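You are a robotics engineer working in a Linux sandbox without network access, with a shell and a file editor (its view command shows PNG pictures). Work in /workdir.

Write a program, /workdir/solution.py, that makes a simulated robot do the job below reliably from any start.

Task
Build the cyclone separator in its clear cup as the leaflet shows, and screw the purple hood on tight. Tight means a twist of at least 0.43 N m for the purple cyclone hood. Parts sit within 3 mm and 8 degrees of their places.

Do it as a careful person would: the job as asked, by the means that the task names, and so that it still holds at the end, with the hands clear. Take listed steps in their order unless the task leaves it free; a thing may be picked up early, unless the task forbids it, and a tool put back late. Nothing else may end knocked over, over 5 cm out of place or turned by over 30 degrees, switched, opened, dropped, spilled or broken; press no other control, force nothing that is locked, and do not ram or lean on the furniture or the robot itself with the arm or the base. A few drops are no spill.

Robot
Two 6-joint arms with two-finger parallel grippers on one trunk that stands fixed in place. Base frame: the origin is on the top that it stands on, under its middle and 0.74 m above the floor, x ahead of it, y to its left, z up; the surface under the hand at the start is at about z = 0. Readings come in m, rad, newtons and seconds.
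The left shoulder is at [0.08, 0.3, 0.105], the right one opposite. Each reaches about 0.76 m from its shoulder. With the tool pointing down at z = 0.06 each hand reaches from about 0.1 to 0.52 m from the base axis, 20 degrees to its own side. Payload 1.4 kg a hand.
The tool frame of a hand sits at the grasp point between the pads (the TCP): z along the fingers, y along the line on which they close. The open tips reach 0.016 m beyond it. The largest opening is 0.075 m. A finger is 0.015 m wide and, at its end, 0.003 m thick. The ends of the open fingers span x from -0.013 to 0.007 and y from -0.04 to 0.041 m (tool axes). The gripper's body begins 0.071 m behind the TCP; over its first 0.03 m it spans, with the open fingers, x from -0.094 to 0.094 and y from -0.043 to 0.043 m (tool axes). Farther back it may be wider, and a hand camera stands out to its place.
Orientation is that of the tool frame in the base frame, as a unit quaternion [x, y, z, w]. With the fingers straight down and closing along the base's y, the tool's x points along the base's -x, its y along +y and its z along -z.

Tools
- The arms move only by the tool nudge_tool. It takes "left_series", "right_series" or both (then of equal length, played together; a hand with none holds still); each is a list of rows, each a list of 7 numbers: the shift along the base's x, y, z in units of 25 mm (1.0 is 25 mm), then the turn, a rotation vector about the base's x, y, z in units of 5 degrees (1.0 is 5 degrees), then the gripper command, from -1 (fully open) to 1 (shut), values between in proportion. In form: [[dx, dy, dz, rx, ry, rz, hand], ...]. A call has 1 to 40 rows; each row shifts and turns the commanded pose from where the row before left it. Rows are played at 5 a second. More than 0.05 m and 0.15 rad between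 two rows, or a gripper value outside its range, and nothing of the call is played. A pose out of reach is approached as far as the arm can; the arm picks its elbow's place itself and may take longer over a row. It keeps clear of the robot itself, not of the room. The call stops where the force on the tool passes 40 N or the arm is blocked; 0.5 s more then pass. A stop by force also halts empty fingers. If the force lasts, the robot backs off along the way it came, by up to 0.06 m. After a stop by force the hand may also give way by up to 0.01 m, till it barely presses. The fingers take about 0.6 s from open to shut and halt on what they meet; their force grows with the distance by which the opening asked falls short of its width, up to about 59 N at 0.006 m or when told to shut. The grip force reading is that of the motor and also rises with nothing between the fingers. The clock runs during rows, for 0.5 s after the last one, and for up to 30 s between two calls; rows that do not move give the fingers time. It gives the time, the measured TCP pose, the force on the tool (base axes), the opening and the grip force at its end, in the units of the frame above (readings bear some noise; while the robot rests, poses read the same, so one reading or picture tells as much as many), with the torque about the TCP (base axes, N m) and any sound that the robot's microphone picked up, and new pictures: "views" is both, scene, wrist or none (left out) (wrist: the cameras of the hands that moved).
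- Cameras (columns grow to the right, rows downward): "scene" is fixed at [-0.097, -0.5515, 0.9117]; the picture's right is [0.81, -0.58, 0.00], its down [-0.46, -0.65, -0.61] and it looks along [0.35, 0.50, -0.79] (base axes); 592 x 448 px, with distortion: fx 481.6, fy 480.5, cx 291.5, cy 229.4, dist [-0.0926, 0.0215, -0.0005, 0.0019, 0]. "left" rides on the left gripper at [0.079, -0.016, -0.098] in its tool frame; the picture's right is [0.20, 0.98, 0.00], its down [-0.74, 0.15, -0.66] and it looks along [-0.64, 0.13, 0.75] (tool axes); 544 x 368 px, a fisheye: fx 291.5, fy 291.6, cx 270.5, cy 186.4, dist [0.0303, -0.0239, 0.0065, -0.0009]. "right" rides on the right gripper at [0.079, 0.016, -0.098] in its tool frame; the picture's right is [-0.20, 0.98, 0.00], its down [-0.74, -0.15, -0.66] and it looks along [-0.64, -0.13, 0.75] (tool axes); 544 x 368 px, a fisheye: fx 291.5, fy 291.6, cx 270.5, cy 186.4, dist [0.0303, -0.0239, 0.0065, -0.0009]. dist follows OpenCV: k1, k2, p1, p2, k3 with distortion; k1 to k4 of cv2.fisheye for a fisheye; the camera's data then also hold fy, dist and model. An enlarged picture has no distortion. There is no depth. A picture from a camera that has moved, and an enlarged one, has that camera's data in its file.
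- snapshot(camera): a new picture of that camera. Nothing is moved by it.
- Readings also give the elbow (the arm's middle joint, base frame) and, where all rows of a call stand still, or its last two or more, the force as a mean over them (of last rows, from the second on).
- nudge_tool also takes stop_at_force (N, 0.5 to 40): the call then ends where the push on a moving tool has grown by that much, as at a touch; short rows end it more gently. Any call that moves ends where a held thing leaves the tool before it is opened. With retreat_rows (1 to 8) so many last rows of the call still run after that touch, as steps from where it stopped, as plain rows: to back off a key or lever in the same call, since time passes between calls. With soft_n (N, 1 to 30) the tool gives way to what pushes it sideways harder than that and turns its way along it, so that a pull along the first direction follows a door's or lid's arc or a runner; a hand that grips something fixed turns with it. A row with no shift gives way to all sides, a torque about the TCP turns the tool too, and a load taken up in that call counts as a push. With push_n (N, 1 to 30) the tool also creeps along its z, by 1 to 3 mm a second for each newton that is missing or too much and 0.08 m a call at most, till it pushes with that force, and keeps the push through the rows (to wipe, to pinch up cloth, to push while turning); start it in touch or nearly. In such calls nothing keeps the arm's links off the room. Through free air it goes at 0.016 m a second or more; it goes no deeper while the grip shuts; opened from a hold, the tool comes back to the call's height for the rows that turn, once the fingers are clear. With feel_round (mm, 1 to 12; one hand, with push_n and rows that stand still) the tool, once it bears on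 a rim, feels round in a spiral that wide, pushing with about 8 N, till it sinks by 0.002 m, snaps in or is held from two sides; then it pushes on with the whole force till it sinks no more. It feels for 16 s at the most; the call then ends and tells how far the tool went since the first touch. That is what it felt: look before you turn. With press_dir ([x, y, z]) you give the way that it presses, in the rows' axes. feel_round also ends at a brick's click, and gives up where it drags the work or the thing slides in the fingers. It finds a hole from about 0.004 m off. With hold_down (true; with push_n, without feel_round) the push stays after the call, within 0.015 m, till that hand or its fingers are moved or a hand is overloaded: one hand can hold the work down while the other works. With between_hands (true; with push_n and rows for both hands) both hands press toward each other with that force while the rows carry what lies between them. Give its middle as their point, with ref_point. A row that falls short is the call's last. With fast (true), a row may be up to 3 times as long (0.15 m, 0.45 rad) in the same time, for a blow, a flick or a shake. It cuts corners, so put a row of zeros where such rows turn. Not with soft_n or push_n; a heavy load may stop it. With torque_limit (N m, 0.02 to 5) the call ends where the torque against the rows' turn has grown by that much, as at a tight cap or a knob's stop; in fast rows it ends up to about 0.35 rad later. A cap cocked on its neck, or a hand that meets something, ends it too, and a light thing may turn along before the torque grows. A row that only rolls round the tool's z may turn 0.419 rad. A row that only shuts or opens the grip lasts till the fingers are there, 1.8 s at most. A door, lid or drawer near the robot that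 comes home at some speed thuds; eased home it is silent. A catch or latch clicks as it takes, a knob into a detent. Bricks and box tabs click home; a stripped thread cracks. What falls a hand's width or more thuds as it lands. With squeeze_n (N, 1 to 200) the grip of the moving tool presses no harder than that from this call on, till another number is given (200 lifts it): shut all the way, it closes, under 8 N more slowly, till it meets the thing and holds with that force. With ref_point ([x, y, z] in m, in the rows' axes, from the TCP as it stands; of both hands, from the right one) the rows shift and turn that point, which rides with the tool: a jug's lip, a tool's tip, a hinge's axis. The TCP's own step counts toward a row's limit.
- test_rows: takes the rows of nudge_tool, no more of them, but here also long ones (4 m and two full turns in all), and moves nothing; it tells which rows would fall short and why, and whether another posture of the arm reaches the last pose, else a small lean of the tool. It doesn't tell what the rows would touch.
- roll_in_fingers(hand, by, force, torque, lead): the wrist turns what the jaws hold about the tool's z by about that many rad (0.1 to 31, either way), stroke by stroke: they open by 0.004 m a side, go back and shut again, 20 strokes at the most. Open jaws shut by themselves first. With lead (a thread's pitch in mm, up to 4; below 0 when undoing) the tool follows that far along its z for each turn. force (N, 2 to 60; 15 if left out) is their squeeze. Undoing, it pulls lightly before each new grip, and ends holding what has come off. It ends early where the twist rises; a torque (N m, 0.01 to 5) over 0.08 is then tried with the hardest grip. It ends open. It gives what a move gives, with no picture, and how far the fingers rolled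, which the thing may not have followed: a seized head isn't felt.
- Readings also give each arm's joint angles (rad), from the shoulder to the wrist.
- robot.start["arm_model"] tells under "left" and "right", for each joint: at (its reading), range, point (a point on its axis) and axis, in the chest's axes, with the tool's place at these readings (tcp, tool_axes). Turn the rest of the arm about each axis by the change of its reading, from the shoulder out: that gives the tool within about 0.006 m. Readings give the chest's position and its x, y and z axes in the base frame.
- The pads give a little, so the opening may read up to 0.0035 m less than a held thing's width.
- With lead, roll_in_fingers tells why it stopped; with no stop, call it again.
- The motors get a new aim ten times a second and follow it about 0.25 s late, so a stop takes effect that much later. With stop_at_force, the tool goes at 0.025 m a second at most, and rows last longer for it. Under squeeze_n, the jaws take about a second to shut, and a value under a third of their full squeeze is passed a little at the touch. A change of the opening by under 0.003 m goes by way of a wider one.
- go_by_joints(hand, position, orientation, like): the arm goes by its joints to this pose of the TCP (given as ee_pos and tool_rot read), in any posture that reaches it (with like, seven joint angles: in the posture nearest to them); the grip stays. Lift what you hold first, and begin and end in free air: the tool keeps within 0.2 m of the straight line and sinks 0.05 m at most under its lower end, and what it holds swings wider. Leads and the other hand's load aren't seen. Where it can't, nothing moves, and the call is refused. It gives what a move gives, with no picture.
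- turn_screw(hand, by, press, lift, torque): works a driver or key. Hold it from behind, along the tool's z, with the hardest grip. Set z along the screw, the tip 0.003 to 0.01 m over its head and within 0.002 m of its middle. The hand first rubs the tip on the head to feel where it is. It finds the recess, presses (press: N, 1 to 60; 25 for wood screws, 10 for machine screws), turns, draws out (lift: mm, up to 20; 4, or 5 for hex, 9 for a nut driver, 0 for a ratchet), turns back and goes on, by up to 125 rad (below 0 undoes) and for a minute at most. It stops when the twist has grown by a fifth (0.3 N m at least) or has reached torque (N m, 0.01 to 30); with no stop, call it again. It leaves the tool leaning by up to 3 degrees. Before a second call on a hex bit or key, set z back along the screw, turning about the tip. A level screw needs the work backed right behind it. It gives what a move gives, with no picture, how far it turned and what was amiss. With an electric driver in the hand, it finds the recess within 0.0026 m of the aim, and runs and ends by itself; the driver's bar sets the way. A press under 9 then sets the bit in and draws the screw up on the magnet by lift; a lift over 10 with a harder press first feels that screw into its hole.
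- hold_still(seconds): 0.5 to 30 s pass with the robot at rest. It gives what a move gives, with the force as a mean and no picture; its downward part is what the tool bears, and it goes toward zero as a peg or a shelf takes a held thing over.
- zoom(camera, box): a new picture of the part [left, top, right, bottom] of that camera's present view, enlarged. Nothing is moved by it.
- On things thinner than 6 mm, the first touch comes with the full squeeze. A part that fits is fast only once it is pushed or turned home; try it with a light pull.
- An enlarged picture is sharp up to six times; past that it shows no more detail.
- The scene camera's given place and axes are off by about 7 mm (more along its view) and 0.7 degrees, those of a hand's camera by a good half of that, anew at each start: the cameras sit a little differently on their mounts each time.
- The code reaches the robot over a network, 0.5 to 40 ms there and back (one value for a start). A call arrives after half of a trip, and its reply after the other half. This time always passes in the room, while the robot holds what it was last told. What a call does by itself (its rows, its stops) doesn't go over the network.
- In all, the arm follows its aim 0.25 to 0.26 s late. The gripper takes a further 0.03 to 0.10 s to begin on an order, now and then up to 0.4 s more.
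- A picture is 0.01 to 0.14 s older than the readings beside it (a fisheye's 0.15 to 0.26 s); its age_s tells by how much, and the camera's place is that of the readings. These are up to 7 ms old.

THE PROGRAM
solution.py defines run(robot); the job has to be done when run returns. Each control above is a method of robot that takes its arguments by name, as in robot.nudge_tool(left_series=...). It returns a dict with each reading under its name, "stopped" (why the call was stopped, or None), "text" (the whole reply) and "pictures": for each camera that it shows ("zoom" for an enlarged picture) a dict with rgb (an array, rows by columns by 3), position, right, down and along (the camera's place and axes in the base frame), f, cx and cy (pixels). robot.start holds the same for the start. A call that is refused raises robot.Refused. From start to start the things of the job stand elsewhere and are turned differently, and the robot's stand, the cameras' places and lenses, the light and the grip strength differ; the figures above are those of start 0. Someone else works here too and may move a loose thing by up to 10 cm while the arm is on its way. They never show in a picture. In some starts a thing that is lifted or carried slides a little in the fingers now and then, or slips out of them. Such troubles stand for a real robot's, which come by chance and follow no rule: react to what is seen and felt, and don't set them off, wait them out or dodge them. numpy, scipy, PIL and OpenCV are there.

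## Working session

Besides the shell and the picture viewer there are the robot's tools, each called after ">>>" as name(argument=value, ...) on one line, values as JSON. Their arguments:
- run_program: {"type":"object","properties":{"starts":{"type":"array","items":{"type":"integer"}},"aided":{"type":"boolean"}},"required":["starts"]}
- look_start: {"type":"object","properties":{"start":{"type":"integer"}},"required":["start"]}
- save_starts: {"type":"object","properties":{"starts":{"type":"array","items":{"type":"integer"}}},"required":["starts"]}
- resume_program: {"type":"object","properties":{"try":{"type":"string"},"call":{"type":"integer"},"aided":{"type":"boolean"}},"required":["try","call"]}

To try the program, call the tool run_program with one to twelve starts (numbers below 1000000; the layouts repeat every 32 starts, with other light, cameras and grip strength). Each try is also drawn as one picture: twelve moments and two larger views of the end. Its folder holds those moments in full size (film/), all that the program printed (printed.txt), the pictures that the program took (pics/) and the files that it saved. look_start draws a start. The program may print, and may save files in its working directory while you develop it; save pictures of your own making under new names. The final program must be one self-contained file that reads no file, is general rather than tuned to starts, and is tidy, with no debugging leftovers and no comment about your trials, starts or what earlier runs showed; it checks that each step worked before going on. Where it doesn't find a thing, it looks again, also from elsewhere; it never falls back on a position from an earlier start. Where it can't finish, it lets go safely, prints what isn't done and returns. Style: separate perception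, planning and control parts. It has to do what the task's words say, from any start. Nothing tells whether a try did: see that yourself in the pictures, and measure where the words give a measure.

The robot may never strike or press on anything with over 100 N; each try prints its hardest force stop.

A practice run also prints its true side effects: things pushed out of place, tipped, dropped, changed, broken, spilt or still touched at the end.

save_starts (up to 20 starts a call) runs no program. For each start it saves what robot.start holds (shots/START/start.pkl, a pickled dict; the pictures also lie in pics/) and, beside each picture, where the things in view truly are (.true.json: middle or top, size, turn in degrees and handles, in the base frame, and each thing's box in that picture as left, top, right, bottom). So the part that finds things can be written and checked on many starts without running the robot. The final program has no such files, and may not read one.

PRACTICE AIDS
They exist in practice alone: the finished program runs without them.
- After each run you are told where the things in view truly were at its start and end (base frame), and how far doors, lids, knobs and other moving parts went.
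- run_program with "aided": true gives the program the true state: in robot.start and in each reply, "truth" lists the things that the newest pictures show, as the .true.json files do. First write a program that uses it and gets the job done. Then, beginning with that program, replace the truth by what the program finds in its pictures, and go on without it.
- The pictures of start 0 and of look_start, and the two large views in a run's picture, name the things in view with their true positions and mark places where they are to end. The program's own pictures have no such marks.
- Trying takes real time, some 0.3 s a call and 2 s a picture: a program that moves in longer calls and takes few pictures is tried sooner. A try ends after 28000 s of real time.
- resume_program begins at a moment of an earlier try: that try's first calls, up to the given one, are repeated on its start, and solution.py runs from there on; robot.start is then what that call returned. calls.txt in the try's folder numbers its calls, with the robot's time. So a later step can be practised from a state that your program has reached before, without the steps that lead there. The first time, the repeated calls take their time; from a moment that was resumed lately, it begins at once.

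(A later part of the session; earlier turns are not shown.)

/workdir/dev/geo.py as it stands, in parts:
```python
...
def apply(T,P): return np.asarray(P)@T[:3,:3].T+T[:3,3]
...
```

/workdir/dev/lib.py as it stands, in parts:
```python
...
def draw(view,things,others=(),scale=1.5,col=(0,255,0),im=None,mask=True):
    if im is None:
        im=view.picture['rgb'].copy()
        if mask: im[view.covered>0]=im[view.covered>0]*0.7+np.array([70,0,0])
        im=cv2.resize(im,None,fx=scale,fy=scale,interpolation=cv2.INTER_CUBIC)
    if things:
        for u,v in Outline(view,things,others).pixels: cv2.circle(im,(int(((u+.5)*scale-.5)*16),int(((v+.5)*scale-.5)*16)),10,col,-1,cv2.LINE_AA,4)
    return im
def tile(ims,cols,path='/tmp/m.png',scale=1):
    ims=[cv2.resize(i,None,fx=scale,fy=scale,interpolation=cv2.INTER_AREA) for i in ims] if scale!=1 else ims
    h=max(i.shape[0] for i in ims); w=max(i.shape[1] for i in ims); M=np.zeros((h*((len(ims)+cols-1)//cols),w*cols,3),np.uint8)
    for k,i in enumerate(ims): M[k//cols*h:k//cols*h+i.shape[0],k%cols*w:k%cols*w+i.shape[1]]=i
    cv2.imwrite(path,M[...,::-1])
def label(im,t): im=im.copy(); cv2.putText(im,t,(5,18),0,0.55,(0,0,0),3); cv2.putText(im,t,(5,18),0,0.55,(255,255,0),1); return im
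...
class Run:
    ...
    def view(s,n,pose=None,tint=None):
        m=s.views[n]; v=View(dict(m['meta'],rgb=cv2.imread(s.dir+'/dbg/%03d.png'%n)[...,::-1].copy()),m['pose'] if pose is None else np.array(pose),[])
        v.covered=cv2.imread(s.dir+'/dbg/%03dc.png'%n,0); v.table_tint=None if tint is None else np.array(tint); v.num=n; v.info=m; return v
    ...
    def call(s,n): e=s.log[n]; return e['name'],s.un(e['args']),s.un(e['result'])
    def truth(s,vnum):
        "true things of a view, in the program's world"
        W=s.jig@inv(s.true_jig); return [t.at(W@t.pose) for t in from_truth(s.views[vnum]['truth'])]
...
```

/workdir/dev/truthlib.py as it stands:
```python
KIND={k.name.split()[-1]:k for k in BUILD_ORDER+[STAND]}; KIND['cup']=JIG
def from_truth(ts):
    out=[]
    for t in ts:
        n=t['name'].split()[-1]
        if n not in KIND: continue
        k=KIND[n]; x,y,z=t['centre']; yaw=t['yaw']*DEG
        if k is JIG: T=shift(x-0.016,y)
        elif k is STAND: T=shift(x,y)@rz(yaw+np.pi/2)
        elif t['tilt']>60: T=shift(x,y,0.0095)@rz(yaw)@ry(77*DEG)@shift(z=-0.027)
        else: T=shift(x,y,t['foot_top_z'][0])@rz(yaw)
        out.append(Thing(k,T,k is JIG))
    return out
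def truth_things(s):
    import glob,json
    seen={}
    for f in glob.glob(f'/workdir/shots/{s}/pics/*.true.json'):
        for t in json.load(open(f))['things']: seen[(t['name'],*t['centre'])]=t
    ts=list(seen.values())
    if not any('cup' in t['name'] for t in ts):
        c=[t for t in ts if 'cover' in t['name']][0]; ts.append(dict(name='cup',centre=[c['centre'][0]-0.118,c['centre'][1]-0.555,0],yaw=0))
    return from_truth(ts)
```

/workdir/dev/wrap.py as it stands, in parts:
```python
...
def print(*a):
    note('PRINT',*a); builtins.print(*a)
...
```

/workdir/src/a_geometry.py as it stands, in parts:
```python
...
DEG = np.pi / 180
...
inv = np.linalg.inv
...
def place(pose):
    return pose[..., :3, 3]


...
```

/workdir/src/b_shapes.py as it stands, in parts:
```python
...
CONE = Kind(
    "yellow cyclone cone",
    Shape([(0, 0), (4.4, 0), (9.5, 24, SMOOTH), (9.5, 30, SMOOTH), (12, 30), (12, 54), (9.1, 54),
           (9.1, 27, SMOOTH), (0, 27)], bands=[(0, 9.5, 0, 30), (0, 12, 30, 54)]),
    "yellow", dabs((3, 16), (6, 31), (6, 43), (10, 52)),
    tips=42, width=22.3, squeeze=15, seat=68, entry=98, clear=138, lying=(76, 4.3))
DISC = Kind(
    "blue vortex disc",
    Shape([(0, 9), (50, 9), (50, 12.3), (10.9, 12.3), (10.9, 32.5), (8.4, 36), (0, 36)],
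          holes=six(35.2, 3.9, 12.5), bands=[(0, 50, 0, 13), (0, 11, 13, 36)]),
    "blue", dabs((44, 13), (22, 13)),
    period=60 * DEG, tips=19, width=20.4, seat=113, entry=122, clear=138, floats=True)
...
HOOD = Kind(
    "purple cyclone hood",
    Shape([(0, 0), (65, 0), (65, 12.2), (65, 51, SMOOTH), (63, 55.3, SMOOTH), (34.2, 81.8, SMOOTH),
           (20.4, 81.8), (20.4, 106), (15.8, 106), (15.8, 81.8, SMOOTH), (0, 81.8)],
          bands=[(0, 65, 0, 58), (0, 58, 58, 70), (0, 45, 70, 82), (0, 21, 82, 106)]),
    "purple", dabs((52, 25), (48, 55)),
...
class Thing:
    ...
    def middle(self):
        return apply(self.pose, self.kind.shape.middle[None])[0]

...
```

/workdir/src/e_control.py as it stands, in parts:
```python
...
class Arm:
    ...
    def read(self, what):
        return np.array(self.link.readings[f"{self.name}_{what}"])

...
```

```bash
cd /workdir; python3 dev/final.py 37; cat dev/final.py | head -40; cat notes.sh; python3 dev/digest.py 37.22 | cut -c1-220 | head -90
```

```text
037_start16 tube(1,-1,0) skir(0,-1,0) shro(0,0,0) deck(0,-1,0) disc(0,0,0) cart(-1,0,0) hood(0,0,6) cones r 34 36 35 34 35 35
037_start19 tube(0,0,0) skir(1,1,0) shro(0,0,0) deck(0,1,0) disc(0,-1,0) cart(0,-1,0) hood(0,0,6) cones r 35 35 34 35 35 35
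037_start20 tube(-1,0,0) skir(-1,0,0) shro(0,-1,0) deck(0,-1,0) disc(0,0,0) cart(0,0,0) hood(0,0,6) cones r 34 36 35 34 35 36
037_start22 tube(1,-1,0) skir(0,-1,0) shro(1,1,0) deck(1,1,0) disc(2,1,0) cart(1,1,0) hood(0,0,6) cones r 36 36 34 34 34 36
037_start23 tube(0,1,0) skir(-1,1,0) shro(0,1,0) deck(0,2,0) disc(-1,1,0) cart(0,0,0) hood(0,0,6) cones r 36 34 37 36 33 34
037_start24 tube(1,1,0) skir(1,1,0) shro(1,0,0) deck(2,0,0) disc(1,1,0) cart(1,1,0) hood(0,0,6) cones r 33 37 34 35 34 36
"""last true places of the built-in parts relative to the cup axis (mm)"""
import sys,glob,pickle,numpy as np
def load(n):
    out=[]
    with open(n,'rb') as f:
        while True:
            try: out.append(pickle.load(f))
            except Exception: return out
Z=dict(tube=48,skirt=59,shroud=84,deck=102,cone=95,disc=131,cartridge=141,hood=132)
for d in [d for n in sys.argv[1:] for d in sorted(glob.glob('/workdir/runs/%03d_start%s'%(int(n.split('.')[0]),n.split('.')[1] if '.' in n else '*')))]:
    V=load(d+'/views.pkl'); cup=next(t for v in V for t in v['truth'] if t['name'].endswith('cup')); ax=np.array(cup['centre'][:2])-(0.016,0)
    last={}; cones=[]
    for v in V:
        c=[t for t in v['truth'] if t['name'].endswith('cone') and np.hypot(*(np.array(t['centre'][:2])-ax))<0.05]
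        if len(c)>=len(cones): cones=c
        for t in v['truth']: last[t['name'].split()[-1]]=t
    s=d.split('/')[-1]
    for k in Z:
        if k in last and k!='cone':
            p=np.array(last[k]['centre'])*1000; e=np.r_[p[:2]-ax*1000,p[2]-Z[k]]
            s+=' %s(%s%s)'%(k[:4],','.join('%.0f'%x for x in e),' t%s'%last[k]['tilt'] if last[k]['tilt']>1 else '')
    s+=' cones r '+' '.join('%.0f'%(np.hypot(*(np.array(t['centre'][:2])-ax))*1000) for t in cones)
    print(s.replace('-0,','0,').replace('-0)','0)'))
#!/bin/bash
# notes.sh RUN.START from to : all note lines between two sim times
f=$(ls -d /workdir/runs/$(printf %03d ${1%.*})_start${1#*.})/notes.txt
awk -v a=$2 -v b=$3 '$1+0>=a && $1+0<=b' $f | grep -v "head pan\|\[.stops so far" | sed 's/measure_//; s/ [0-9.]*s / /; s/ real / r/' | tr -s ' ' | cut -c1-${4:-170}
##### 037_start22
cal resid  1.2 1.1 0.3 1.2 1.4 0.9
cal resid  1.0 1.9 2.2 1.3 0.6 0.5
73.1 survey 91s real 93 base [28.5 -26.1 0.0] true offset [28.0 -22.9 0.0 0.0 0.0 -1.2]
hood err[8.7 -6.1 1.1] tilt 0.3/0 true[603 -386 53]
skirt err[-35.2 -3.7 0.8] tilt 0.7/0 true[253 336 14]
disc err[-1.7 -13.9 0.4] tilt 0.5/0 yaw 3.2 true[412 -245 18]
73.1 #38 has_left v42 0.0s cone stand LEFT
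73.1 #48 has_left v42 0.0s yellow cyclone cone LEFT
73.1 TUBE l c0.3 p20 |l.77 |h.78 |h.79 |a.68 |T z-0.8 |a.70 |s.81 293 -35 48
111.8 #65 has_left v52 0.0s yellow cyclone cone LEFT
111.8 #67 has_left v52 0.0s yellow cyclone cone LEFT
111.8 SKIRT l c1.0 p20 |l.82(#76 mv[2.5, 14.0, 2.1, 1.5, -0.4, 0.0] err[32.9 -5.0 2.9])
118.3 PRINT The orange dust skirt: it has been moved.
122.4 #80 has_left v58 0.0s orange dust skirt LEFT
122.4 #83 has_left v58 0.0s yellow cyclone cone LEFT
122.4 SKIRT l c14.3 p-30 STOPOVER^^^^
122.4 SKIRT l c18.0 p-15 STOPOVER^^^^
122.4 SKIRT l c27.5 p-30 STOPOVER^^^^
122.4 SKIRT l c35.7 p-10 STOPOVER^^^^
122.4 SKIRT l c57.5 p-30 STOPOVER |l.09(#93 mv[13.0, -3.6, 4.0, -0.2, 0.1, -0.0] err[-23.0 -10.0 4.5])
130.1 PRINT The orange dust skirt: it is no longer where it was seen.
133.6 SKIRT l c1.6 p20 |l.81 |h.82 |h.80 |a.70 |T z0.3 |a.64 |s.74 292 -36 59
164.9 SHROUD l c0.7 p20 |l.70 |h.74 |h.74 |a.70 |T z-0.1 |a.63 |s.70 292 -36 84
193.8 DECK l c1.2 p20 |l.80 |h.76 |h.76 |a.70 |T z0.3 |a.62 |s.80 292 -35 102
219.7 #156 has_left v95 0.0s yellow cyclone cone LEFT
219.7 CONE r c0.2 p25 |l.71 |h.64 |h.62 |a.69 |T z-1.5 |a.57 |s.84 321 -18 95
257.7 #176 has_left v105 0.0s yellow cyclone cone LEFT
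257.7 CONE l c0.9 p25 |l.09(#179 mv[-2.7, 8.8, 0.6, -0.1, -0.3, 0.0] err[-20.7 -10.9 0.8])
270.6 PRINT The yellow cyclone cone: it is no longer where it was seen.
274.8 CONE l c1.1 p25 |l.69 |h.67 |h.58 |a.60 |T z0.2 |a.55 |s.80 322 -53 95
303.9 #200 has_left v122 0.0s yellow cyclone cone LEFT
303.9 CONE l c0.3 p20 |l.70 |h.65 |h.63 |a.57 |T z0.8 |a.62 |s.79 263 -17 95
334.7 CONE r c1.3 p35 |l.69 |h.73 |h.69 |a.54 |T z-1.3 |a.52 |s.71 293 -71 95
367.2 CONE l c7.3 p35 |l.63(#232 mv[12.5, 25.0, 0.9, 0.0, 0.1, -0.0] err[-1.1 -0.3 1.0])
380.2 PRINT The yellow cyclone cone: it has been moved.
384.4 #237 has_left v148 0.0s yellow cyclone cone LEFT
384.4 CONE r c7.4 p35 |l.73 |h.66 |h.72 |a.54 |T z-0.3 |a.55 |s.73 262 -53 95
422.4 #248 has_left v158 0.0s cone stand LEFT
422.4 CONE l c7.3 p35 |l.63(#254 mv[12.8, 26.0, 1.1, 0.2, 0.1, -0.0] err[-0.9 0.6 1.0])
440.5 PRINT The yellow cyclone cone: it has been moved.
444.6 #259 has_left v164 0.0s yellow cyclone cone LEFT
444.6 CONE l c7.7 p35 |l.64(#262 mv[11.9, 25.7, 1.5, 0.3, -0.0, -0.0] err[-1.8 0.1 1.5])
449.8 PRINT The yellow cyclone cone: it has been moved.
453.7 #267 has_left v170 0.0s yellow cyclone cone LEFT
453.7 CONE l c8.1 p30
455.9 CONE l c8.7 p30 |l.26(#270 mv[-0.8, 14.6, 71.6, -0.0, 180.0, -0.6] err[-15.7 -11.0 17.6])
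458.3 PRINT The yellow cyclone cone: it is no longer where it was seen.
462.2 CONE l c7.9 p30 |l.68 |h.68 |h.65 |a.52 |T z-1.3 |a.56 |s.71 293 1 95
494.2 DISC r c0.1 p20 |l.77(#287 mv[2.5, 12.7, 1.0, 0.3, -0.2, -3.5] err[0.4 -1.3 1.5])
504.9 PRINT The blue vortex disc: it has been moved.
509.0 #289 has_left v193 0.0s cone stand LEFT
509.0 DISC r c0.3 p20 |l.76 |h.73 |h.70 |a.57 |T z0.9 |a.60 |s.73 293 -35 131
535.9 #301 has_left v203 0.0s cone stand LEFT
535.9 CARTRIDGE r c3.3 p20 |l.71 |h.73 |h.74 |a.66 |T z0.0 |a.61 |s.73 292 -34 141
568.8 #312 has_left v213 0.0s cone stand LEFT
568.8 HOOD r c1.7 p35 |l.73(#315 mv[-8.4, 5.1, 0.8, -0.1, -0.0, 0.0] err[0.2 -1.1 1.9]) |h.75 |h.72 |a.00 |T z0.5 |a.00 |s.69 292 -35 138
683.1 == tighten 316s real 970 turned 454 last 0.66 base 0.08
688.6 END real 972
688.6 END maxrss MB 280 cpu 107
Mz 24 0.07 0.04 0.11 0.10 0.07 0.08 0.26 0.66
```

```bash
cd /workdir && for s in 16 19 20 23 24; do python3 dev/digest.py 37.$s | cut -c1-200 | grep -B1 -A0 "PRINT\|survey\|#####\| err\[.*true\|STOPOVER" | grep -v "^--" ; done
```

```text
##### 037_start16
cal resid  0.9 0.9 0.4 0.5 2.0 0.9
69.5 survey 88s real 89 base [21.7 27.8 0.0] true offset [26.8 31.6 0.0 0.0 0.0 -0.6]
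69.5 TUBE r c0.3 p20 |l.13(#51 mv[-12.7, 14.0, -6.5, -0.0, -0.1, 0.0] err[9.2 -50.9 -6.8])
80.4 PRINT The grey dust tube: it is no longer where it was seen.
424.4 #222 has_left v172 0.0s blue vortex disc LEFT
424.4 PRINT The blue vortex disc: it is no longer where it was seen.
463.9 CARTRIDGE r c0.1 p20 |l.75 |h.71 |h.67 |a.63 |T z0.8 |a.50 |s.68(#244 mv[3.1, -0.2, 0.2, 0.4, -0.0, 0.0] err[0.1 -0.2 0.4]) 295 -335 141
498.2 == inspect 2s real 573 fixed False off [3.1 -0.3 0.2] err[0.1 -0.3 0.2] tilt 0.4/0 true[295 -335 141]
498.2 PRINT The small pleated cartridge: it is not seen to sit right.
 |a.61 |s.69(#254 mv[3.1, 0.7, -0.4, 0.4, -0.1, 0.0] err[0.3 0.6 -0.1]) 295 -335 141
518.8 == inspect 2s real 600 fixed False off [3.1 0.6 -0.4] err[0.1 0.6 -0.4] tilt 0.4/0 true[295 -335 141]
518.8 CARTRIDGE r c0.6 p25 |l.70 |h.67 |h.72 |a.54 |T z0.4 |a.48 |s.68(#261 mv[3.5, 0.4, 0.2, 0.1, -0.2, 0.0] err[0.4 0.3 0.6]) 295 -334 141
549.3 == inspect 2s real 654 fixed False off [3.4 0.4 0.2] err[0.4 -0.5 0.2] tilt 0.2/0 true[295 -334 141]
549.3 PRINT The small pleated cartridge: it is not seen to sit right.
##### 037_start19
cal resid  1.1 1.7 1.5 0.9 2.0 1.5
73.3 survey 80s real 82 base [-3.2 -11.0 0.0] true offset [-6.8 -18.4 0.0 0.0 0.0 0.1]
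234.8 CONE r c1.1 p15 |l.18(#142 mv[16.0, -5.4, 7.7, -1.5, -3.8, 0.0] err[15.8 -6.5 7.6])
242.8 PRINT The yellow cyclone cone: it is no longer where it was seen.
268.8 CONE r c1.1 p15 |l.12(#175 mv[16.1, 1.6, -7.3, 0.4, 1.3, 0.0] err[21.2 -0.4 -7.3])
276.6 PRINT The yellow cyclone cone: it is no longer where it was seen.
502.6 CARTRIDGE r c0.2 p20 |l.71(#260 mv[0.0, -0.5, 32.9, 0.0, -179.6, 0.2] err[-0.0 -3.1 2.6])
509.6 PRINT The small pleated cartridge: it has been moved.
513.9 CARTRIDGE r c9.5 p140 STOPOVER |l.77(#265 mv[-0.1, -1.0, -28.3, -0.0, 179.7, -1.5] err[0.0 -3.9 4.4])
526.2 PRINT The small pleated cartridge: it has been moved.
568.1 HOOD r c0.2 p20 |l.07(#281 mv[-13.5, 0.1, 2.7, 0.7, -0.2, -0.0] err[-36.5 56.1 2.5])
573.5 PRINT The purple cyclone hood: it is no longer where it was seen.
##### 037_start20
cal resid  0.9 1.3 1.7 1.1 0.8 1.0
71.2 survey 86s real 88 base [16.3 -4.8 0.0] true offset [16.8 -5.1 0.0 0.0 0.0 0.0]
353.8 CONE r c7.4 p35 |l.70 |h.68 |h.65 |a.64 |T z-0.2 |a.60(#200 mv[1.7, -3.1, 1.1] err) |s.77 291 49 95
386.9 PRINT The yellow cyclone cone: it is not seen to sit right.
##### 037_start23
93.5 == look_at 3s real 104 right camera [418 -556 267]
93.5 survey 104s real 106 base [3.5 -10.2 0.0] true offset [6.0 -11.0 0.0 0.0 0.0 0.5]
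361.1 CONE r c12.8 p-10 |l.78 |h.59 |h.63 |a.67 |T z-0.2 |a.66 |s.83 262 -215 95
398.2 CONE r c14.4 p-75 skew -14 STOPOVER |l.71 |h.58(#202 mv[-3.9, 2.7, 2.8, 1.7, 0.2, 1.4] err[-3.2 -1.6 1.5]) |h.59 |T z0.0 |s.69 153 -474 10
433.1 == inspect 1s real 483 fixed False off [0.8 -1.0 2.0] err[-0.3 -1.0 2.3] tilt 76.8/77 true[153 -474 10]
479.8 #222 has_left v217 0.0s blue vortex disc LEFT
479.8 PRINT The blue vortex disc: it is no longer where it was seen.
##### 037_start24
cal resid  0.7 0.7 0.4 0.7 1.8 0.8
73.9 survey 89s real 92 base [-8.3 10.4 0.0] true offset [-6.0 9.3 0.0 0.0 0.0 0.3]
288.6 #171 has_left v127 0.0s yellow cyclone cone LEFT
288.6 PRINT The yellow cyclone cone: it is no longer where it was seen.
```

```bash
cd /workdir && ./notes.sh 37.16 463 600 150; python3 - <<'E'
exec(open('/workdir/dev/lib.py').read())
R=Run('37.23'); last=None
for v in R.views:
    for t in v['truth']:
        if t['name'].endswith('stand') and (t['centre'],t['yaw'])!=last: last=(t['centre'],t['yaw']); print(v['num'],v['clock'],last)
E
```

```text
 463.9 r v0.06 at [305 -296 192] err [1.2 0.1 -1.4 -0.2 0.0 0.2] F [-1 -1 -2] Mz 0.03 w 31.6
 463.9 #233 assembly v186 sup 0.65 n 565 top moves [0.8 -1.1 1.4] [-0.0 -0.1 -0.1]
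 463.9 #234 seated v186 disc sup 0.68 n 558 moved [2.6 -0.5 1.1 -0.1 -0.1 -0.3] err[-0.1 -0.9 1.8] tilt 0.2/0 yaw -0.1 true[295 -335 131]
 463.9 == inspect r524 fixed True off [2.6 -0.5 0.0] err[-0.4 -0.4 0.0] tilt 0.0/0 yaw -0.0 true[295 -335 131]
 463.9 == first_move r527 MOVE SMALL PLEATED CARTRIDGE right cost 0.1 pitch 20 skew 0 final True[-77 8 118 36 90 -3] to[319 -303 126]
 469.9 r v0.20 at [139 -565 68] err [0.3 11.9 -1.8 0.6 0.1 0.0] F [0 0 1] Mz 0.00 w 74.9
 469.9 #238 loose v194 cartridge sup 0.75 n 618 moved [-0.9 -1.6 1.4 -0.3 0.0 0.0] err[-1.1 -2.0 1.4] tilt 0.4/0 true[121 -630 15]
 472.4 r v0.06 at [139 -586 26] err [-2.7 7.1 -3.0 0.6 0.1 -0.2] F [1 0 1] Mz -0.02 w 74.9
 473.5 r v0.03 at [142 -584 22] err [0.2 8.8 -6.8 1.5 0.1 0.4] F [-0 1 -1] Mz 0.03 w 74.9
 474.6 r v0.03 at [140 -585 22] err [-2.5 8.4 -6.8 1.6 0.5 -0.1] F [-2 2 -1] Mz 0.03 w 74.9
 475.8 r v0.03 at [141 -593 32] err [-1.0 0.1 3.2 -0.5 -0.2 -0.2] F [1 0 -0] Mz 0.00 w 74.9
 478.6 r v0.06 at [142 -594 60] err [0.2 0.5 0.5 0.2 -0.0 -0.2] F [1 0 -1] Mz 0.02 w 52.3
 478.6 #240 held v195 cartridge sup 0.71 n 547 moved [-0.6 -1.6 2.5 -0.4 0.2 -0.0] err[-1.4 -1.9 2.4] tilt 0.6/0 true[121 -631 42]
 483.1 r v0.15 at [321 -304 196] err [7.9 -1.4 1.4 0.0 0.4 0.2] F [0 -0 0] Mz 0.01 w 52.3
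 484.5 r v0.06 at [317 -304 190] err [3.6 -1.2 3.2 -0.3 -0.4 -0.2] F [1 -1 1] Mz -0.02 w 52.3
 484.5 #241 held v196 cartridge sup 0.67 n 575 moved [-0.1 0.0 0.0 0.1 0.0 0.0] err[-0.4 -1.2 1.2] tilt 0.4/0 true[296 -335 173]
 484.5 #242 assembly v197 sup 0.63 n 756 top moves [0.0 -0.8 0.5] [-0.4 -0.1 0.4]
 486.3 r v0.03 at [315 -303 185] err [2.7 -0.4 1.5 0.1 -0.0 0.1] F [1 0 1] Mz 0.03 w 52.3
 487.2 r v0.03 at [314 -303 182] err [0.8 -0.4 -0.8 0.1 0.1 0.0] F [0 0 2] Mz 0.01 w 52.3
 488.6 r v0.03T at [314 -304 172] err [1.1 -0.7 0.3 -0.3 -0.1 0.1] F [2 -2 2] Mz 0.04 w 52.3
 489.9 r v0.03T at [314 -302 162] err [1.4 0.6 1.7 -0.2 -0.2 0.1] F [1 -1 0] Mz 0.01 w 52.3
 491.2 r v0.03T at [313 -302 158] err [0.3 0.6 7.7 0.1 -1.5 0.1] F [0 0 5] Mz -0.03 w 52.3
 492.4 r v0.03 at [316 -304 158] err [2.8 -0.8 2.7 -0.0 -0.1 0.2] F [-2 0 1] Mz 0.01 w 52.3
 493.3 r v0.03 at [314 -303 158] err [1.4 -0.4 2.7 -0.1 -1.0 -0.3] F [0 0 2] Mz 0.02 w 52.3
 494.4 r v0.03 at [314 -304 158] err [1.5 -1.2 2.7 -0.4 -0.5 -0.0] F [-2 0 7] Mz -0.04 w 52.3
 494.4 == lower r565 True z 0.8
 498.2 r v0.06 at [304 -300 202] err [2.5 0.4 -0.6 -0.1 -0.3 0.0] F [0 0 -0] Mz 0.04 w 64.3
 498.2 #243 assembly v198 sup 0.50 n 878 top moves [0.1 -0.1 0.5] [-0.8 -0.2 0.2]
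 498.2 #244 seated v198 cartridge sup 0.68 n 498 moved [3.1 -0.2 0.2 0.4 -0.0 0.0] err[0.1 -0.2 0.4] tilt 0.1/0 true[295 -335 141]
 498.2 == inspect r573 fixed False off [3.1 -0.3 0.2] err[0.1 -0.3 0.2] tilt 0.4/0 true[295 -335 141]
 498.2 PRINT The small pleated cartridge: it is not seen to sit right.
 503.1 r v0.06 at [295 -293 242] err [3.8 -0.2 -2.8 0.2 0.6 0.1] F [-1 -0 -1] Mz -0.02 w 75.0
 503.1 #247 find v205 small pleated cartridge 0 of 1 least 0.62
 508.5 r v0.20 at [376 -300 190] err [-2.4 -4.4 -2.9 -0.6 1.2 0.2] F [0 -0 1] Mz -0.01 w 75.0
 508.5 == look_at r583 right camera [323 -191 218]
 508.5 #248 find v206 small pleated cartridge 0 of 1 least 0.62
 508.5 #249 assembly v207 sup 0.60 n 287 top moves [0.1 -0.2 0.8] [-0.1 0.1 -0.2]
 508.5 #250 seated v207 cartridge sup 0.75 n 364 moved [2.9 -0.6 0.2 -0.1 0.0 0.0] err[0.0 -0.6 0.6] tilt 0.1/0 true[295 -335 141]
 508.5 == inspect r587 None
 508.5 #251 find_fallen v208 small pleated cartridge near [383 -326 66] -> None
 518.8 r v0.20 at [393 -391 206] err [-0.8 0.1 0.5 0.2 0.1 -0.0] F [0 -1 1] Mz -0.03 w 75.0
 518.8 == look_at r595 right camera [297 -454 253]
 518.8 #252 find v209 small pleated cartridge 0 of 1 least 0.62
 518.8 #253 assembly v210 sup 0.61 n 611 top moves [0.5 -0.1 0.6] [-0.3 -0.5 0.1]
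 518.8 #254 seated v210 cartridge sup 0.69 n 265 moved [3.1 0.7 -0.4 0.4 -0.1 0.0] err[0.3 0.6 -0.1] tilt 0.4/0 true[295 -335 141]
 518.8 == inspect r600 fixed False off [3.1 0.6 -0.4] err[0.1 0.6 -0.4] tilt 0.4/0 true[295 -335 141]
 518.8 == first_move r600 MOVE SMALL PLEATED CARTRIDGE right cost 0.6 pitch 25 skew -0 final True[-2 -16 112 67 107 39] to[319 -303 126]
 525.0 r v0.20 at [306 -285 194] err [1.5 0.6 0.1 -0.3 -0.4 -0.2] F [1 -1 2] Mz 0.00 w 75.0
 525.0 #255 loose v212 cartridge sup 0.70 n 531 moved [-0.0 -2.1 0.9 -0.7 0.1 0.0] err[0.1 -1.3 0.5] tilt 0.3/0 true[295 -335 141]
 527.4 r v0.06 at [318 -300 152] err [0.1 0.0 -2.3 -0.3 0.7 -0.1] F [0 0 1] Mz -0.05 w 75.0
 531.0 r v0.06 at [319 -303 187] err [1.5 -1.8 0.3 0.0 0.3 -0.2] F [-1 -0 -2] Mz -0.04 w 52.7
 531.0 #257 held v213 cartridge sup 0.67 n 542 moved [-0.7 0.5 0.1 0.4 -0.2 -0.0] err[-0.2 -0.8 1.0] tilt 0.7/1 true[296 -337 176]
 536.2 r v0.15 at [316 -305 189] err [1.4 0.8 -0.2 0.2 -0.1 0.3] F [0 -1 1] Mz 0.01 w 52.7
 537.3 r v0.06 at [314 -308 181] err [-1.1 -2.5 0.4 -0.1 -0.1 -0.2] F [0 1 1] Mz -0.05 w 52.7
 537.3 #258 held v214 cartridge sup 0.72 n 543 moved [0.2 0.0 -0.2 0.0 -0.0 0.0] err[0.1 0.5 1.3] tilt 0.2/0 true[291 -338 170]
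 537.3 #259 assembly v215 sup 0.54 n 827 top moves [0.6 0.3 0.9] [-0.2 -0.6 0.5]
 538.9 r v0.03 at [314 -305 178] err [-0.5 0.2 0.3 0.2 -0.1 -0.1] F [0 -0 1] Mz 0.03 w 52.7
 540.3 r v0.03T at [314 -305 166] err [-0.1 -0.3 0.8 0.2 -0.4 -0.2] F [1 -1 1] Mz 0.04 w 52.7
 541.4 r v0.03T at [315 -305 155] err [0.2 0.0 0.3 -0.1 -0.2 -0.1] F [1 -2 0] Mz 0.03 w 52.7
 542.5 r v0.03T at [315 -304 152] err [0.7 1.0 7.5 -0.0 -1.1 0.3] F [0 0 7] Mz -0.01 w 52.7
 543.7 r v0.03 at [315 -305 152] err [1.1 0.5 2.8 0.0 -0.7 -0.0] F [-0 2 -1] Mz 0.02 w 52.7
 544.6 r v0.03 at [315 -305 152] err [0.7 0.5 2.2 -0.0 -0.6 0.1] F [0 1 4] Mz -0.04 w 52.7
 545.5 r v0.03 at [316 -305 152] err [1.2 0.4 2.3 -0.0 -0.6 0.1] F [-2 1 5] Mz -0.02 w 52.7
 545.5 == lower r646 True z 0.4
 549.3 r v0.06 at [301 -309 196] err [0.5 1.6 1.1 -0.2 -0.1 -0.2] F [1 0 -1] Mz -0.03 w 63.6
 549.3 #260 assembly v216 sup 0.48 n 902 top moves [-0.1 1.6 0.9] [0.0 -0.2 -0.2]
 549.3 #261 seated v216 cartridge sup 0.68 n 487 moved [3.5 0.4 0.2 0.1 -0.2 0.0] err[0.4 0.3 0.6] tilt 0.3/0 true[295 -334 141]
 549.3 == inspect r654 fixed False off [3.4 0.4 0.2] err[0.4 -0.5 0.2] tilt 0.2/0 true[295 -334 141]
 549.3 PRINT The small pleated cartridge: it is not seen to sit right.
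 554.0 r v0.06 at [288 -314 238] err [0.5 1.0 -2.3 0.6 0.5 0.1] F [-1 1 -1] Mz -0.02 w 74.7
 554.0 #264 find v223 small pleated cartridge 0 of 1 least 0.62
 561.1 r v0.20 at [371 -314 213] err [1.8 -2.4 1.6 -0.6 0.2 -0.5] F [-0 0 0] Mz -0.03 w 74.7
 561.1 == look_at r664 right camera [310 -250 300]
 561.1 #265 find v224 small pleated cartridge 0 of 1 least 0.62
 561.1 #266 assembly v225 sup 0.61 n 733 top moves [0.1 -0.2 -1.5] [-0.2 0.1 0.1]
 561.1 #267 seated v225 cartridge sup 0.77 n 359 moved [2.8 0.2 0.5 0.3 0.1 -0.0] err[-0.1 -0.9 -0.2] tilt 0.2/0 true[295 -334 141]
 561.1 == inspect r667 fixed True off [2.8 0.2 0.0] err[-0.2 -0.8 0.0] tilt 0.0/0 true[295 -334 141]
 561.1 == first_move r670 MOVE PURPLE CYCLONE HOOD right cost 2.2 pitch 40 skew 0 final True[-37 49 46 47 86 -6] to[319 -303 86]
 566.8 r v0.20 at [515 -609 138] err [-6.0 -1.6 4.6 -0.3 0.5 0.2] F [-2 2 -1] Mz 0.00 w 64.2
 566.8 #270 loose v233 hood sup 0.73 n 304 moved [-3.5 -1.3 -1.1 -0.2 0.6 0.0] err[-1.5 -1.0 -1.2] tilt 0.6/0 true[528 -655 53]
 569.1 r v0.06 at [542 -625 101] err [-1.4 -2.1 3.2 -0.5 -0.1 -0.1] F [-3 2 -1] Mz 0.02 w 64.2
 570.0 r v0.03 at [545 -623 102] err [1.7 -0.1 4.0 -0.3 -0.5 -0.0] F [0 -1 0] Mz 0.04 w 64.2
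 573.1 r v0.06 at [541 -619 117] err [-3.6 4.1 -9.5 1.3 1.6 0.0] F [-3 2 -3] Mz -0.02 w 39.2
 573.1 #272 held v234 hood sup 0.71 n 248 moved [-0.1 0.4 0.5 -0.3 0.3 0.0] err[-1.4 -1.9 -1.4] tilt 2.6/2 true[523 -648 69]
 579.2 r v0.15 at [312 -302 272] err [0.2 1.0 -3.8 0.2 0.8 -0.2] F [1 -0 -0] Mz -0.01 w 39.2
 581.5 r v0.06 at [313 -301 215] err [0.4 1.2 -3.6 0.2 0.5 0.1] F [1 -0 0] Mz 0.00 w 39.2
 581.5 #273 held v235 hood sup 0.71 n 247 moved [-0.1 0.4 -0.0 0.3 0.1 -0.0] err[-0.9 0.4 1.3] tilt 0.8/0 true[293 -334 164]
 581.5 #274 assembly v236 sup 0.00 n 0 top moves [0.0 0.0 0.0] [0.0 0.0 0.0]
 582.8 r v0.03 at [311 -303 211] err [-0.3 -0.5 -2.9 -0.2 0.3 -0.0] F [1 -0 0] Mz 0.04 w 39.2
 583.8 r v0.03 at [311 -302 212] err [-0.9 0.5 -1.9 -0.1 0.1 0.1] F [0 -0 -2] Mz 0.01 w 39.2
 584.9 r v0.03T at [311 -303 203] err [-0.8 -0.5 0.6 -0.1 0.1 -0.1] F [1 0 0] Mz -0.03 w 39.2
 586.2 r v0.03T at [311 -303 192] err [-0.4 -0.5 0.5 -0.1 -0.0 -0.1] F [0 0 0] Mz -0.02 w 39.2
 587.6 r v0.03T at [312 -303 188] err [0.4 -0.7 7.4 -0.3 -1.2 0.1] F [-0 1 4] Mz -0.03 w 39.2
 588.7 r v0.03 at [313 -303 189] err [1.7 -0.7 2.9 -0.3 -0.7 0.1] F [-4 -0 -0] Mz 0.05 w 39.2
 589.6 r v0.03 at [313 -303 189] err [1.7 -1.1 2.9 -0.4 -0.7 0.0] F [-2 -1 2] Mz 0.03 w 39.2
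 590.6 r v0.03 at [313 -303 189] err [1.8 -0.7 2.9 -0.3 -0.7 0.0] F [-3 -2 4] Mz 0.06 w 39.2
 590.6 == lower r724 True z 0.9
 594.4 r v0.06 at [288 -298 224] err [1.0 -0.1 -0.2 0.1 -0.4 -0.2] F [1 -1 -2] Mz -0.02 w 51.2
 594.4 #275 assembly v237 sup 0.00 n 0 top moves [0.0 0.0 0.0] [0.0 0.0 0.0]
 594.4 #276 seated v237 hood sup 0.72 n 283 moved [-1.0 -1.0 1.6 0.1 0.3 0.0] err[-0.6 -1.0 2.1] tilt 0.3/0 true[292 -335 138]
 594.4 == inspect r733 fixed True off [-1.0 -0.9 0.0] err[-0.8 -1.0 0.5] tilt 0.0/0 true[292 -335 138]
 598.5 r v0.20 at [287 -321 218] err [1.3 2.0 -1.5 1.0 0.0 -0.2] F [0 2 -1] Mz -0.02 w 64.4
0 13.1 ([0.297, -0.455, 0.02], -85.0)
```

```bash
cd /workdir && cat show.py; ./notes.sh 37.19 234 300 150; ./notes.sh 37.20 375 392 150
```

```text
import sys
exec(open('/workdir/dev/lib.py').read())
R=Run(sys.argv[1]); cols=int(sys.argv[2]); sc=float(sys.argv[3]); ims=[]
for a in sys.argv[4:]:
    if a[0]=='v': ims.append(label(draw(R.view(int(a[1:])),[],scale=sc),a))
    elif a[0]=='r': ims.append(label(draw(R.view(int(a[1:])),[],scale=sc,mask=False),a))
    elif a[0]=='a': ims.append(R.picture(int(a[1:]),sc,True))
    else: ims.append(R.picture(int(a),sc))
tile(ims,cols)
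 234.8 r v0.06 at [299 -144 163] err [0.1 1.4 0.5 0.2 -0.2 0.1] F [0 0 -1] Mz 0.04 w 33.6
 234.8 #131 assembly v98 sup 0.64 n 1090 top moves [-1.0 -0.8 0.8] [0.1 -0.1 0.0]
 234.8 #132 seated v98 cone sup 0.82 n 119 moved [0.4 0.3 -0.4 -0.0 -0.4 -0.0] err[-0.6 0.3 0.5] tilt 0.6/0 true[322 -118 95]
 234.8 == inspect r236 fixed True off [-0.2 0.8 0.0] err[0.1 0.7 0.0] tilt 0.0/0 true[322 -118 95]
 234.8 == first_move r242 MOVE YELLOW CYCLONE CONE right cost 1.1 pitch 15 skew 0 final True[-25 54 39 68 82 -20] to[254 -171 68]
 242.8 r v0.20 at [520 -529 99] err [5.9 -5.7 -2.1 -0.8 -1.2 0.1] F [-4 2 -3] Mz -0.04 w 46.7
 242.8 #142 loose v106 cone sup 0.18 n 305 moved [16.0 -5.4 7.7 -1.5 -3.8 0.0] err[15.8 -6.5 7.6] tilt 4.2/0 true[536 -504 27]
 242.8 PRINT The yellow cyclone cone: it is no longer where it was seen.
 245.3 #151 find v113 yellow cyclone cone 0 of 1 least 0.62
 252.9 r v0.20 at [312 -152 164] err [-5.0 -2.7 -0.9 -0.5 0.8 -0.2] F [1 1 1] Mz 0.02 w 75.1
 252.9 == look_at r257 right camera [247 -204 265]
 252.9 #152 find v114 yellow cyclone cone 0 of 1 least 0.62
 252.9 #153 assembly v115 sup 0.68 n 1183 top moves [-0.6 -0.7 0.1] [-0.0 -0.1 -0.0]
 252.9 #154 seated v115 cone sup 0.25 n 106 moved [2.1 2.1 -2.1 -0.3 -1.9 0.0] err[0.9 -33.6 -1.9] tilt 2.0/0 true[322 -118 95]
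 252.9 == inspect r260 None
 252.9 #155 assembly v116 sup 0.68 n 1176 top moves [-0.6 -0.7 0.2] [-0.0 -0.1 -0.0]
 252.9 #156 seated v116 cone sup 0.26 n 94 moved [-3.5 -0.9 3.4 -2.6 3.4 -0.0] err[-32.5 17.0 3.4] tilt 4.2/0 true[322 -118 95]
 252.9 == inspect r261 None
 252.9 #157 assembly v117 sup 0.68 n 1188 top moves [-0.6 -0.7 0.2] [-0.0 -0.1 -0.0]
 252.9 #158 seated v117 cone sup 0.24 n 113 moved [-1.8 0.1 2.2 -1.4 -0.1 -0.0] err[-62.7 -0.1 2.3] tilt 1.4/0 true[322 -118 95]
 252.9 == inspect r263 None
 252.9 #159 assembly v118 sup 0.68 n 1190 top moves [-0.5 -0.7 0.2] [-0.0 -0.1 -0.1]
 252.9 #160 seated v118 cone sup 0.35 n 102 moved [-2.1 1.5 0.8 3.1 -0.9 0.0] err[-63.3 -35.7 0.9] tilt 3.2/0 true[322 -118 95]
 252.9 == inspect r264 None
 252.9 #161 assembly v119 sup 0.69 n 1195 top moves [-0.5 -0.7 0.2] [-0.0 -0.1 -0.0]
 252.9 #162 seated v119 cone sup 0.39 n 101 moved [2.7 -6.0 -0.5 -0.9 -5.5 0.0] err[-30.4 -58.8 -0.4] tilt 5.7/0 true[322 -118 95]
 252.9 == inspect r266 None
 259.3 r v0.20 at [232 -39 220] err [-0.6 0.4 2.7 -0.2 -0.1 0.2] F [1 1 2] Mz -0.01 w 75.1
 259.3 == look_at r268 right camera [119 -79 274]
 259.3 #163 find v120 yellow cyclone cone 0 of 1 least 0.62
 259.3 #164 assembly v121 sup 0.65 n 1039 top moves [-0.8 -0.9 -0.1] [0.1 0.2 0.1]
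 259.3 #165 seated v121 cone sup 0.29 n 54 moved [-3.7 -2.7 -4.2 -1.0 3.1 0.0] err[-2.6 -38.2 -4.4] tilt 3.4/0 true[322 -118 95]
 259.3 == inspect r272 None
 259.3 #166 assembly v122 sup 0.64 n 1041 top moves [-0.8 -0.8 -0.0] [0.1 0.1 0.0]
 259.3 #167 seated v122 cone sup 0.30 n 78 moved [-0.9 1.6 1.6 3.2 3.0 -0.0] err[-30.2 16.5 1.6] tilt 4.6/0 true[322 -118 95]
 259.3 == inspect r274 None
 259.3 #168 assembly v123 sup 0.65 n 1047 top moves [-0.8 -0.9 -0.0] [0.1 0.1 -0.0]
 259.3 #169 seated v123 cone sup 0.29 n 89 moved [1.4 -3.4 1.3 2.5 7.5 0.0] err[-56.2 -5.6 1.0] tilt 8.1/0 true[322 -118 95]
 259.3 == inspect r276 None
 259.3 #170 assembly v124 sup 0.65 n 1031 top moves [-0.7 -0.9 -0.0] [0.1 0.1 -0.0]
 259.3 #171 seated v124 cone sup 0.35 n 82 moved [-1.8 -4.6 0.5 1.7 9.2 0.0] err[-58.5 -41.5 0.1] tilt 9.5/0 true[322 -118 95]
 259.3 == inspect r278 None
 259.3 #172 assembly v125 sup 0.65 n 1036 top moves [-0.7 -0.9 -0.1] [0.1 0.2 0.0]
 259.3 #173 seated v125 cone sup 0.30 n 74 moved [-3.9 -3.1 3.2 -2.9 2.9 0.0] err[-33.1 -55.3 3.0] tilt 4.1/0 true[322 -118 95]
 259.3 == inspect r279 None
 268.8 r v0.20 at [355 -519 204] err [-2.5 -1.1 -0.4 -0.3 0.2 0.2] F [0 0 0] Mz 0.02 w 75.1
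 268.8 == look_at r283 right camera [344 -453 317]
 268.8 #174 find v126 yellow cyclone cone 1 of 1 least 0.62 [534 -524 27]err[4.5 -1.8 0.0] tilt 0.2/0 true[536 -504 27]
 268.8 == first_move r286 MOVE YELLOW CYCLONE CONE right cost 1.1 pitch 15 skew -0 final True[-25 55 38 69 93 24] to[254 -171 68]
 276.6 r v0.20 at [524 -515 104] err [2.6 -2.2 3.1 -0.2 -1.6 -0.3] F [-4 3 -3] Mz 0.04 w 46.5
 276.6 #175 loose v128 cone sup 0.12 n 361 moved [16.1 1.6 -7.3 0.4 1.3 0.0] err[21.2 -0.4 -7.3] tilt 1.1/0 true[536 -504 27]
 276.6 PRINT The yellow cyclone cone: it is no longer where it was seen.
 279.2 #184 find v135 yellow cyclone cone 1 of 1 least 0.62 [537 -529 29]err[7.2 -6.6 2.4] tilt 0.4/0 true[536 -504 27]
 279.2 == first_move r298 MOVE YELLOW CYCLONE CONE right cost 1.4 pitch 25 skew 0 final True[-28 50 47 65 68 -52] to[254 -171 68]
 287.2 r v0.20 at [514 -539 96] err [-0.9 1.4 -4.5 0.3 0.8 0.1] F [3 -2 2] Mz -0.04 w 46.7
 287.2 #185 loose v137 cone sup 0.66 n 287 moved [-3.8 5.0 2.0 0.1 -0.7 0.0] err[3.1 -1.6 4.4] tilt 0.8/0 true[536 -504 27]
 290.0 r v0.06 at [525 -528 62] err [-1.6 -1.1 0.5 -0.2 0.1 0.2] F [-0 -0 1] Mz 0.07 w 46.7
 290.9 r v0.03 at [528 -527 61] err [1.2 -0.8 -0.6 -0.1 -0.1 -0.1] F [-5 2 -1] Mz -0.03 w 46.7
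 295.2 r v0.06 at [529 -527 87] err [0.1 0.1 -0.6 0.0 -0.0 -0.1] F [-3 1 -1] Mz -0.01 w 23.2
 295.2 #187 held v138 cone sup 0.62 n 318 moved [-2.1 -0.6 -1.7 1.3 1.9 0.0] err[1.0 -1.8 3.1] tilt 1.5/2 true[537 -505 51]
 375.5 r v0.03 at [301 34 156] err [0.9 -0.5 0.9 -0.0 -0.2 -0.4] F [1 2 2] Mz 0.03 w 22.8
 376.4 r v0.03 at [300 34 156] err [0.5 -0.2 0.7 0.1 0.2 -0.0] F [0 1 1] Mz -0.03 w 22.8
 377.8 r v0.03T at [301 32 144] err [1.2 -2.5 1.0 -0.1 -0.2 -0.2] F [1 1 0] Mz 0.00 w 22.8
 379.1 r v0.03T at [299 35 129] err [-0.6 0.0 0.7 0.4 -0.0 -0.0] F [-1 -1 -1] Mz 0.02 w 22.7
 380.4 r v0.03T at [301 36 121] err [1.0 1.1 6.3 0.7 -0.5 0.1] F [0 -0 2] Mz 0.00 w 22.7
 381.3 r v0.03 at [301 36 122] err [1.5 1.2 1.7 0.6 -0.5 0.1] F [1 0 1] Mz -0.01 w 22.7
 382.3 r v0.03 at [301 36 122] err [1.2 1.1 1.9 0.6 -0.4 -0.2] F [0 -1 0] Mz 0.01 w 22.7
 383.2 r v0.03 at [301 36 122] err [1.0 1.5 1.8 0.4 -0.2 -0.1] F [-1 -2 0] Mz 0.02 w 22.7
 383.2 == lower r425 True z -0.2
 386.9 r v0.06 at [278 18 158] err [-1.3 -1.9 -1.0 -0.4 0.2 0.4] F [0 0 -0] Mz 0.01 w 33.6
 386.9 #200 assembly v133 sup 0.60 n 1551 top moves [1.7 -3.1 1.1] [0.0 -0.0 0.7]
 386.9 #201 seated v133 cone sup 0.77 n 102 moved [-2.2 0.1 -0.0 -0.9 0.5 0.0] err[0.4 -2.4 1.1] tilt 1.0/0 true[291 49 95]
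 386.9 == inspect r430 None
 386.9 PRINT The yellow cyclone cone: it is not seen to sit right.
 391.2 r v0.06 at [257 0 193] err [-0.2 -1.6 -0.2 -0.4 0.2 -0.1] F [0 -0 -1] Mz 0.02 w 44.6
 391.2 #206 find v138 yellow cyclone cone 0 of 1 least 0.62
```

```bash
cd /workdir && python3 show.py 37.19 3 1 v105 142 175 v127 185 v136
```

```text
(no output)
```

View /tmp/m.png

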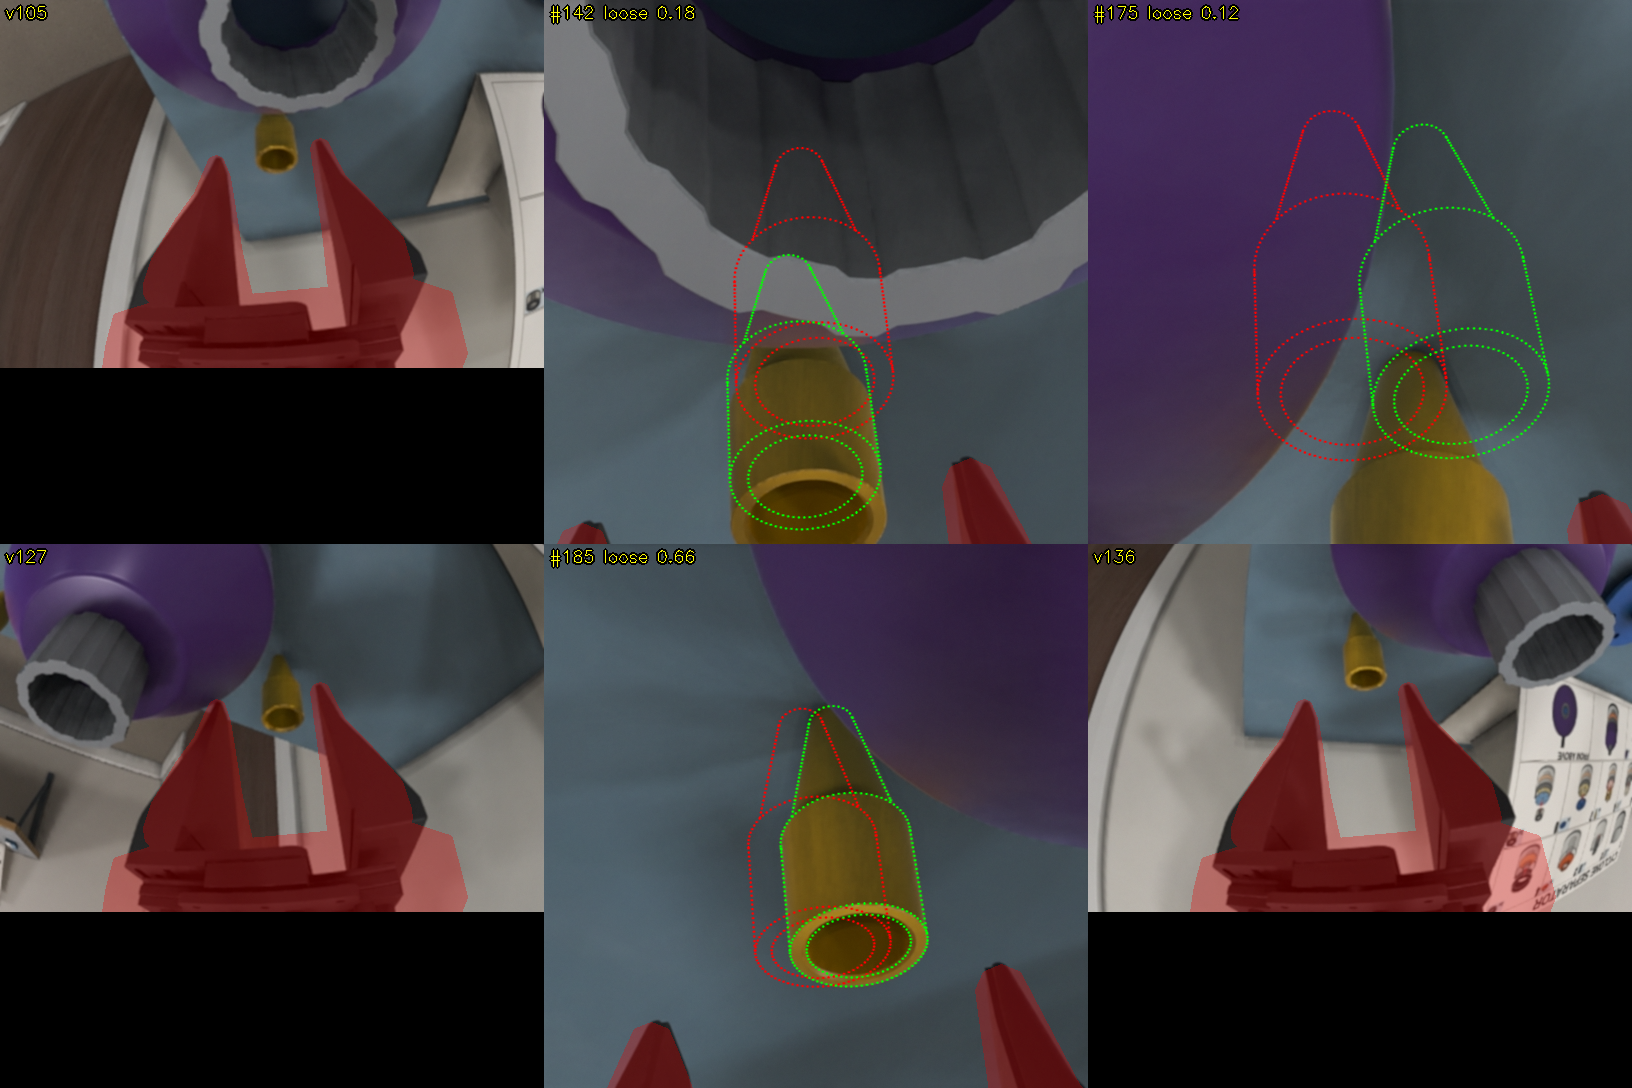

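```bash
cd /workdir && python3 - <<'E'
exec(open('/workdir/dev/lib.py').read())
R=Run('37.19'); last=None
for v in R.views:
    for t in v['truth']:
        if t['name'].endswith('hood') and (t['centre'],t['yaw'])!=last: last=(t['centre'],t['yaw']); print(v['num'],v['clock'],last,t['tilt'])
ims=[]
for n in (105,127,136):
    v=R.view(n); T=R.truth(n); ims.append(label(draw(v,[t for t in T if t.kind in (HOOD,CONE,DISC)],scale=1.1),str(n)))
    a=v.info['arms']['right']; print(n,(a['joints']/DEG).round(1),((a['joints']-a['readout'])/DEG).round(2),v.info['meta'].get('age_s'),a['force'],(place(v.pose)*1000).round())
name,a,r=R.call(142)
for t in a[2]:
    if t.kind is HOOD: print('believed hood',(apply(R.true_jig@inv(R.jig),t.middle[None])*1000).round())
tile(ims,3)
E
./notes.sh 37.19 0 75 200 | grep "calibrate\|survey"; tail -5 runs/037_start19/calls.txt | cut -c1-200
```

```text
0 13.2 ([0.414, -0.426, 0.053], 89.0) 0
93 211.2 ([0.439, -0.484, 0.053], 89.0) 0
249 587.2 ([0.438, -0.483, 0.076], 89.0) 1
250 595.0 ([0.292, -0.134, 0.166], 131.0) 0
252 608.3 ([0.292, -0.135, 0.138], 131.0) 0
105 [-26.   55.5  27.4  77.7  82.  -20.9] [0.17 0.   0.   0.   0.   0.  ] 0.226 [-3.8  1.6 -2.6] [ 414. -510.  174.]
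127 [-24.5  54.   29.1  76.9  93.   24.8] [-0.17  0.    0.    0.    0.    0.  ] 0.215 [-3.6  3.1 -2.6] [ 462. -427.  180.]
136 [-30.2  50.2  38.4  74.6  67.2 -53.5] [0.18 0.   0.   0.   0.   0.  ] 0.201 [ 3.4 -2.1  1.8] [ 405. -582.  156.]
believed hood [[ 416. -427.   53.]]
 41.1 == calibrate r43 [-0.0 -0.1 0.2 -0.1 0.2 -1.7 -4.0 -17.8 -0.3 0.7 -1.0 0.0 -0.6 0.0 -1.5 0.0 0.3 0.0] resid 0.8 1.2 0.3 1.0 1.2 1.2
 73.3 == calibrate r76 [0.7 0.2 0.8 3.4 1.7 -3.6 11.9 -18.9 -1.2 -0.7 -1.0 0.0 1.7 2.5 -3.6 0.4 0.1 -0.2] resid 1.1 1.7 1.5 0.9 2.0 1.5
 73.3 == survey r82 base [-3.2 -11.0 0.0] true offset [-6.8 -18.4 0.0 0.0 0.0 0.1]
647 686.7 s nudge_tool
648 688.0 s nudge_tool
649 689.8 s nudge_tool
650 689.8 s test_rows
651 693.4 s nudge_tool
```

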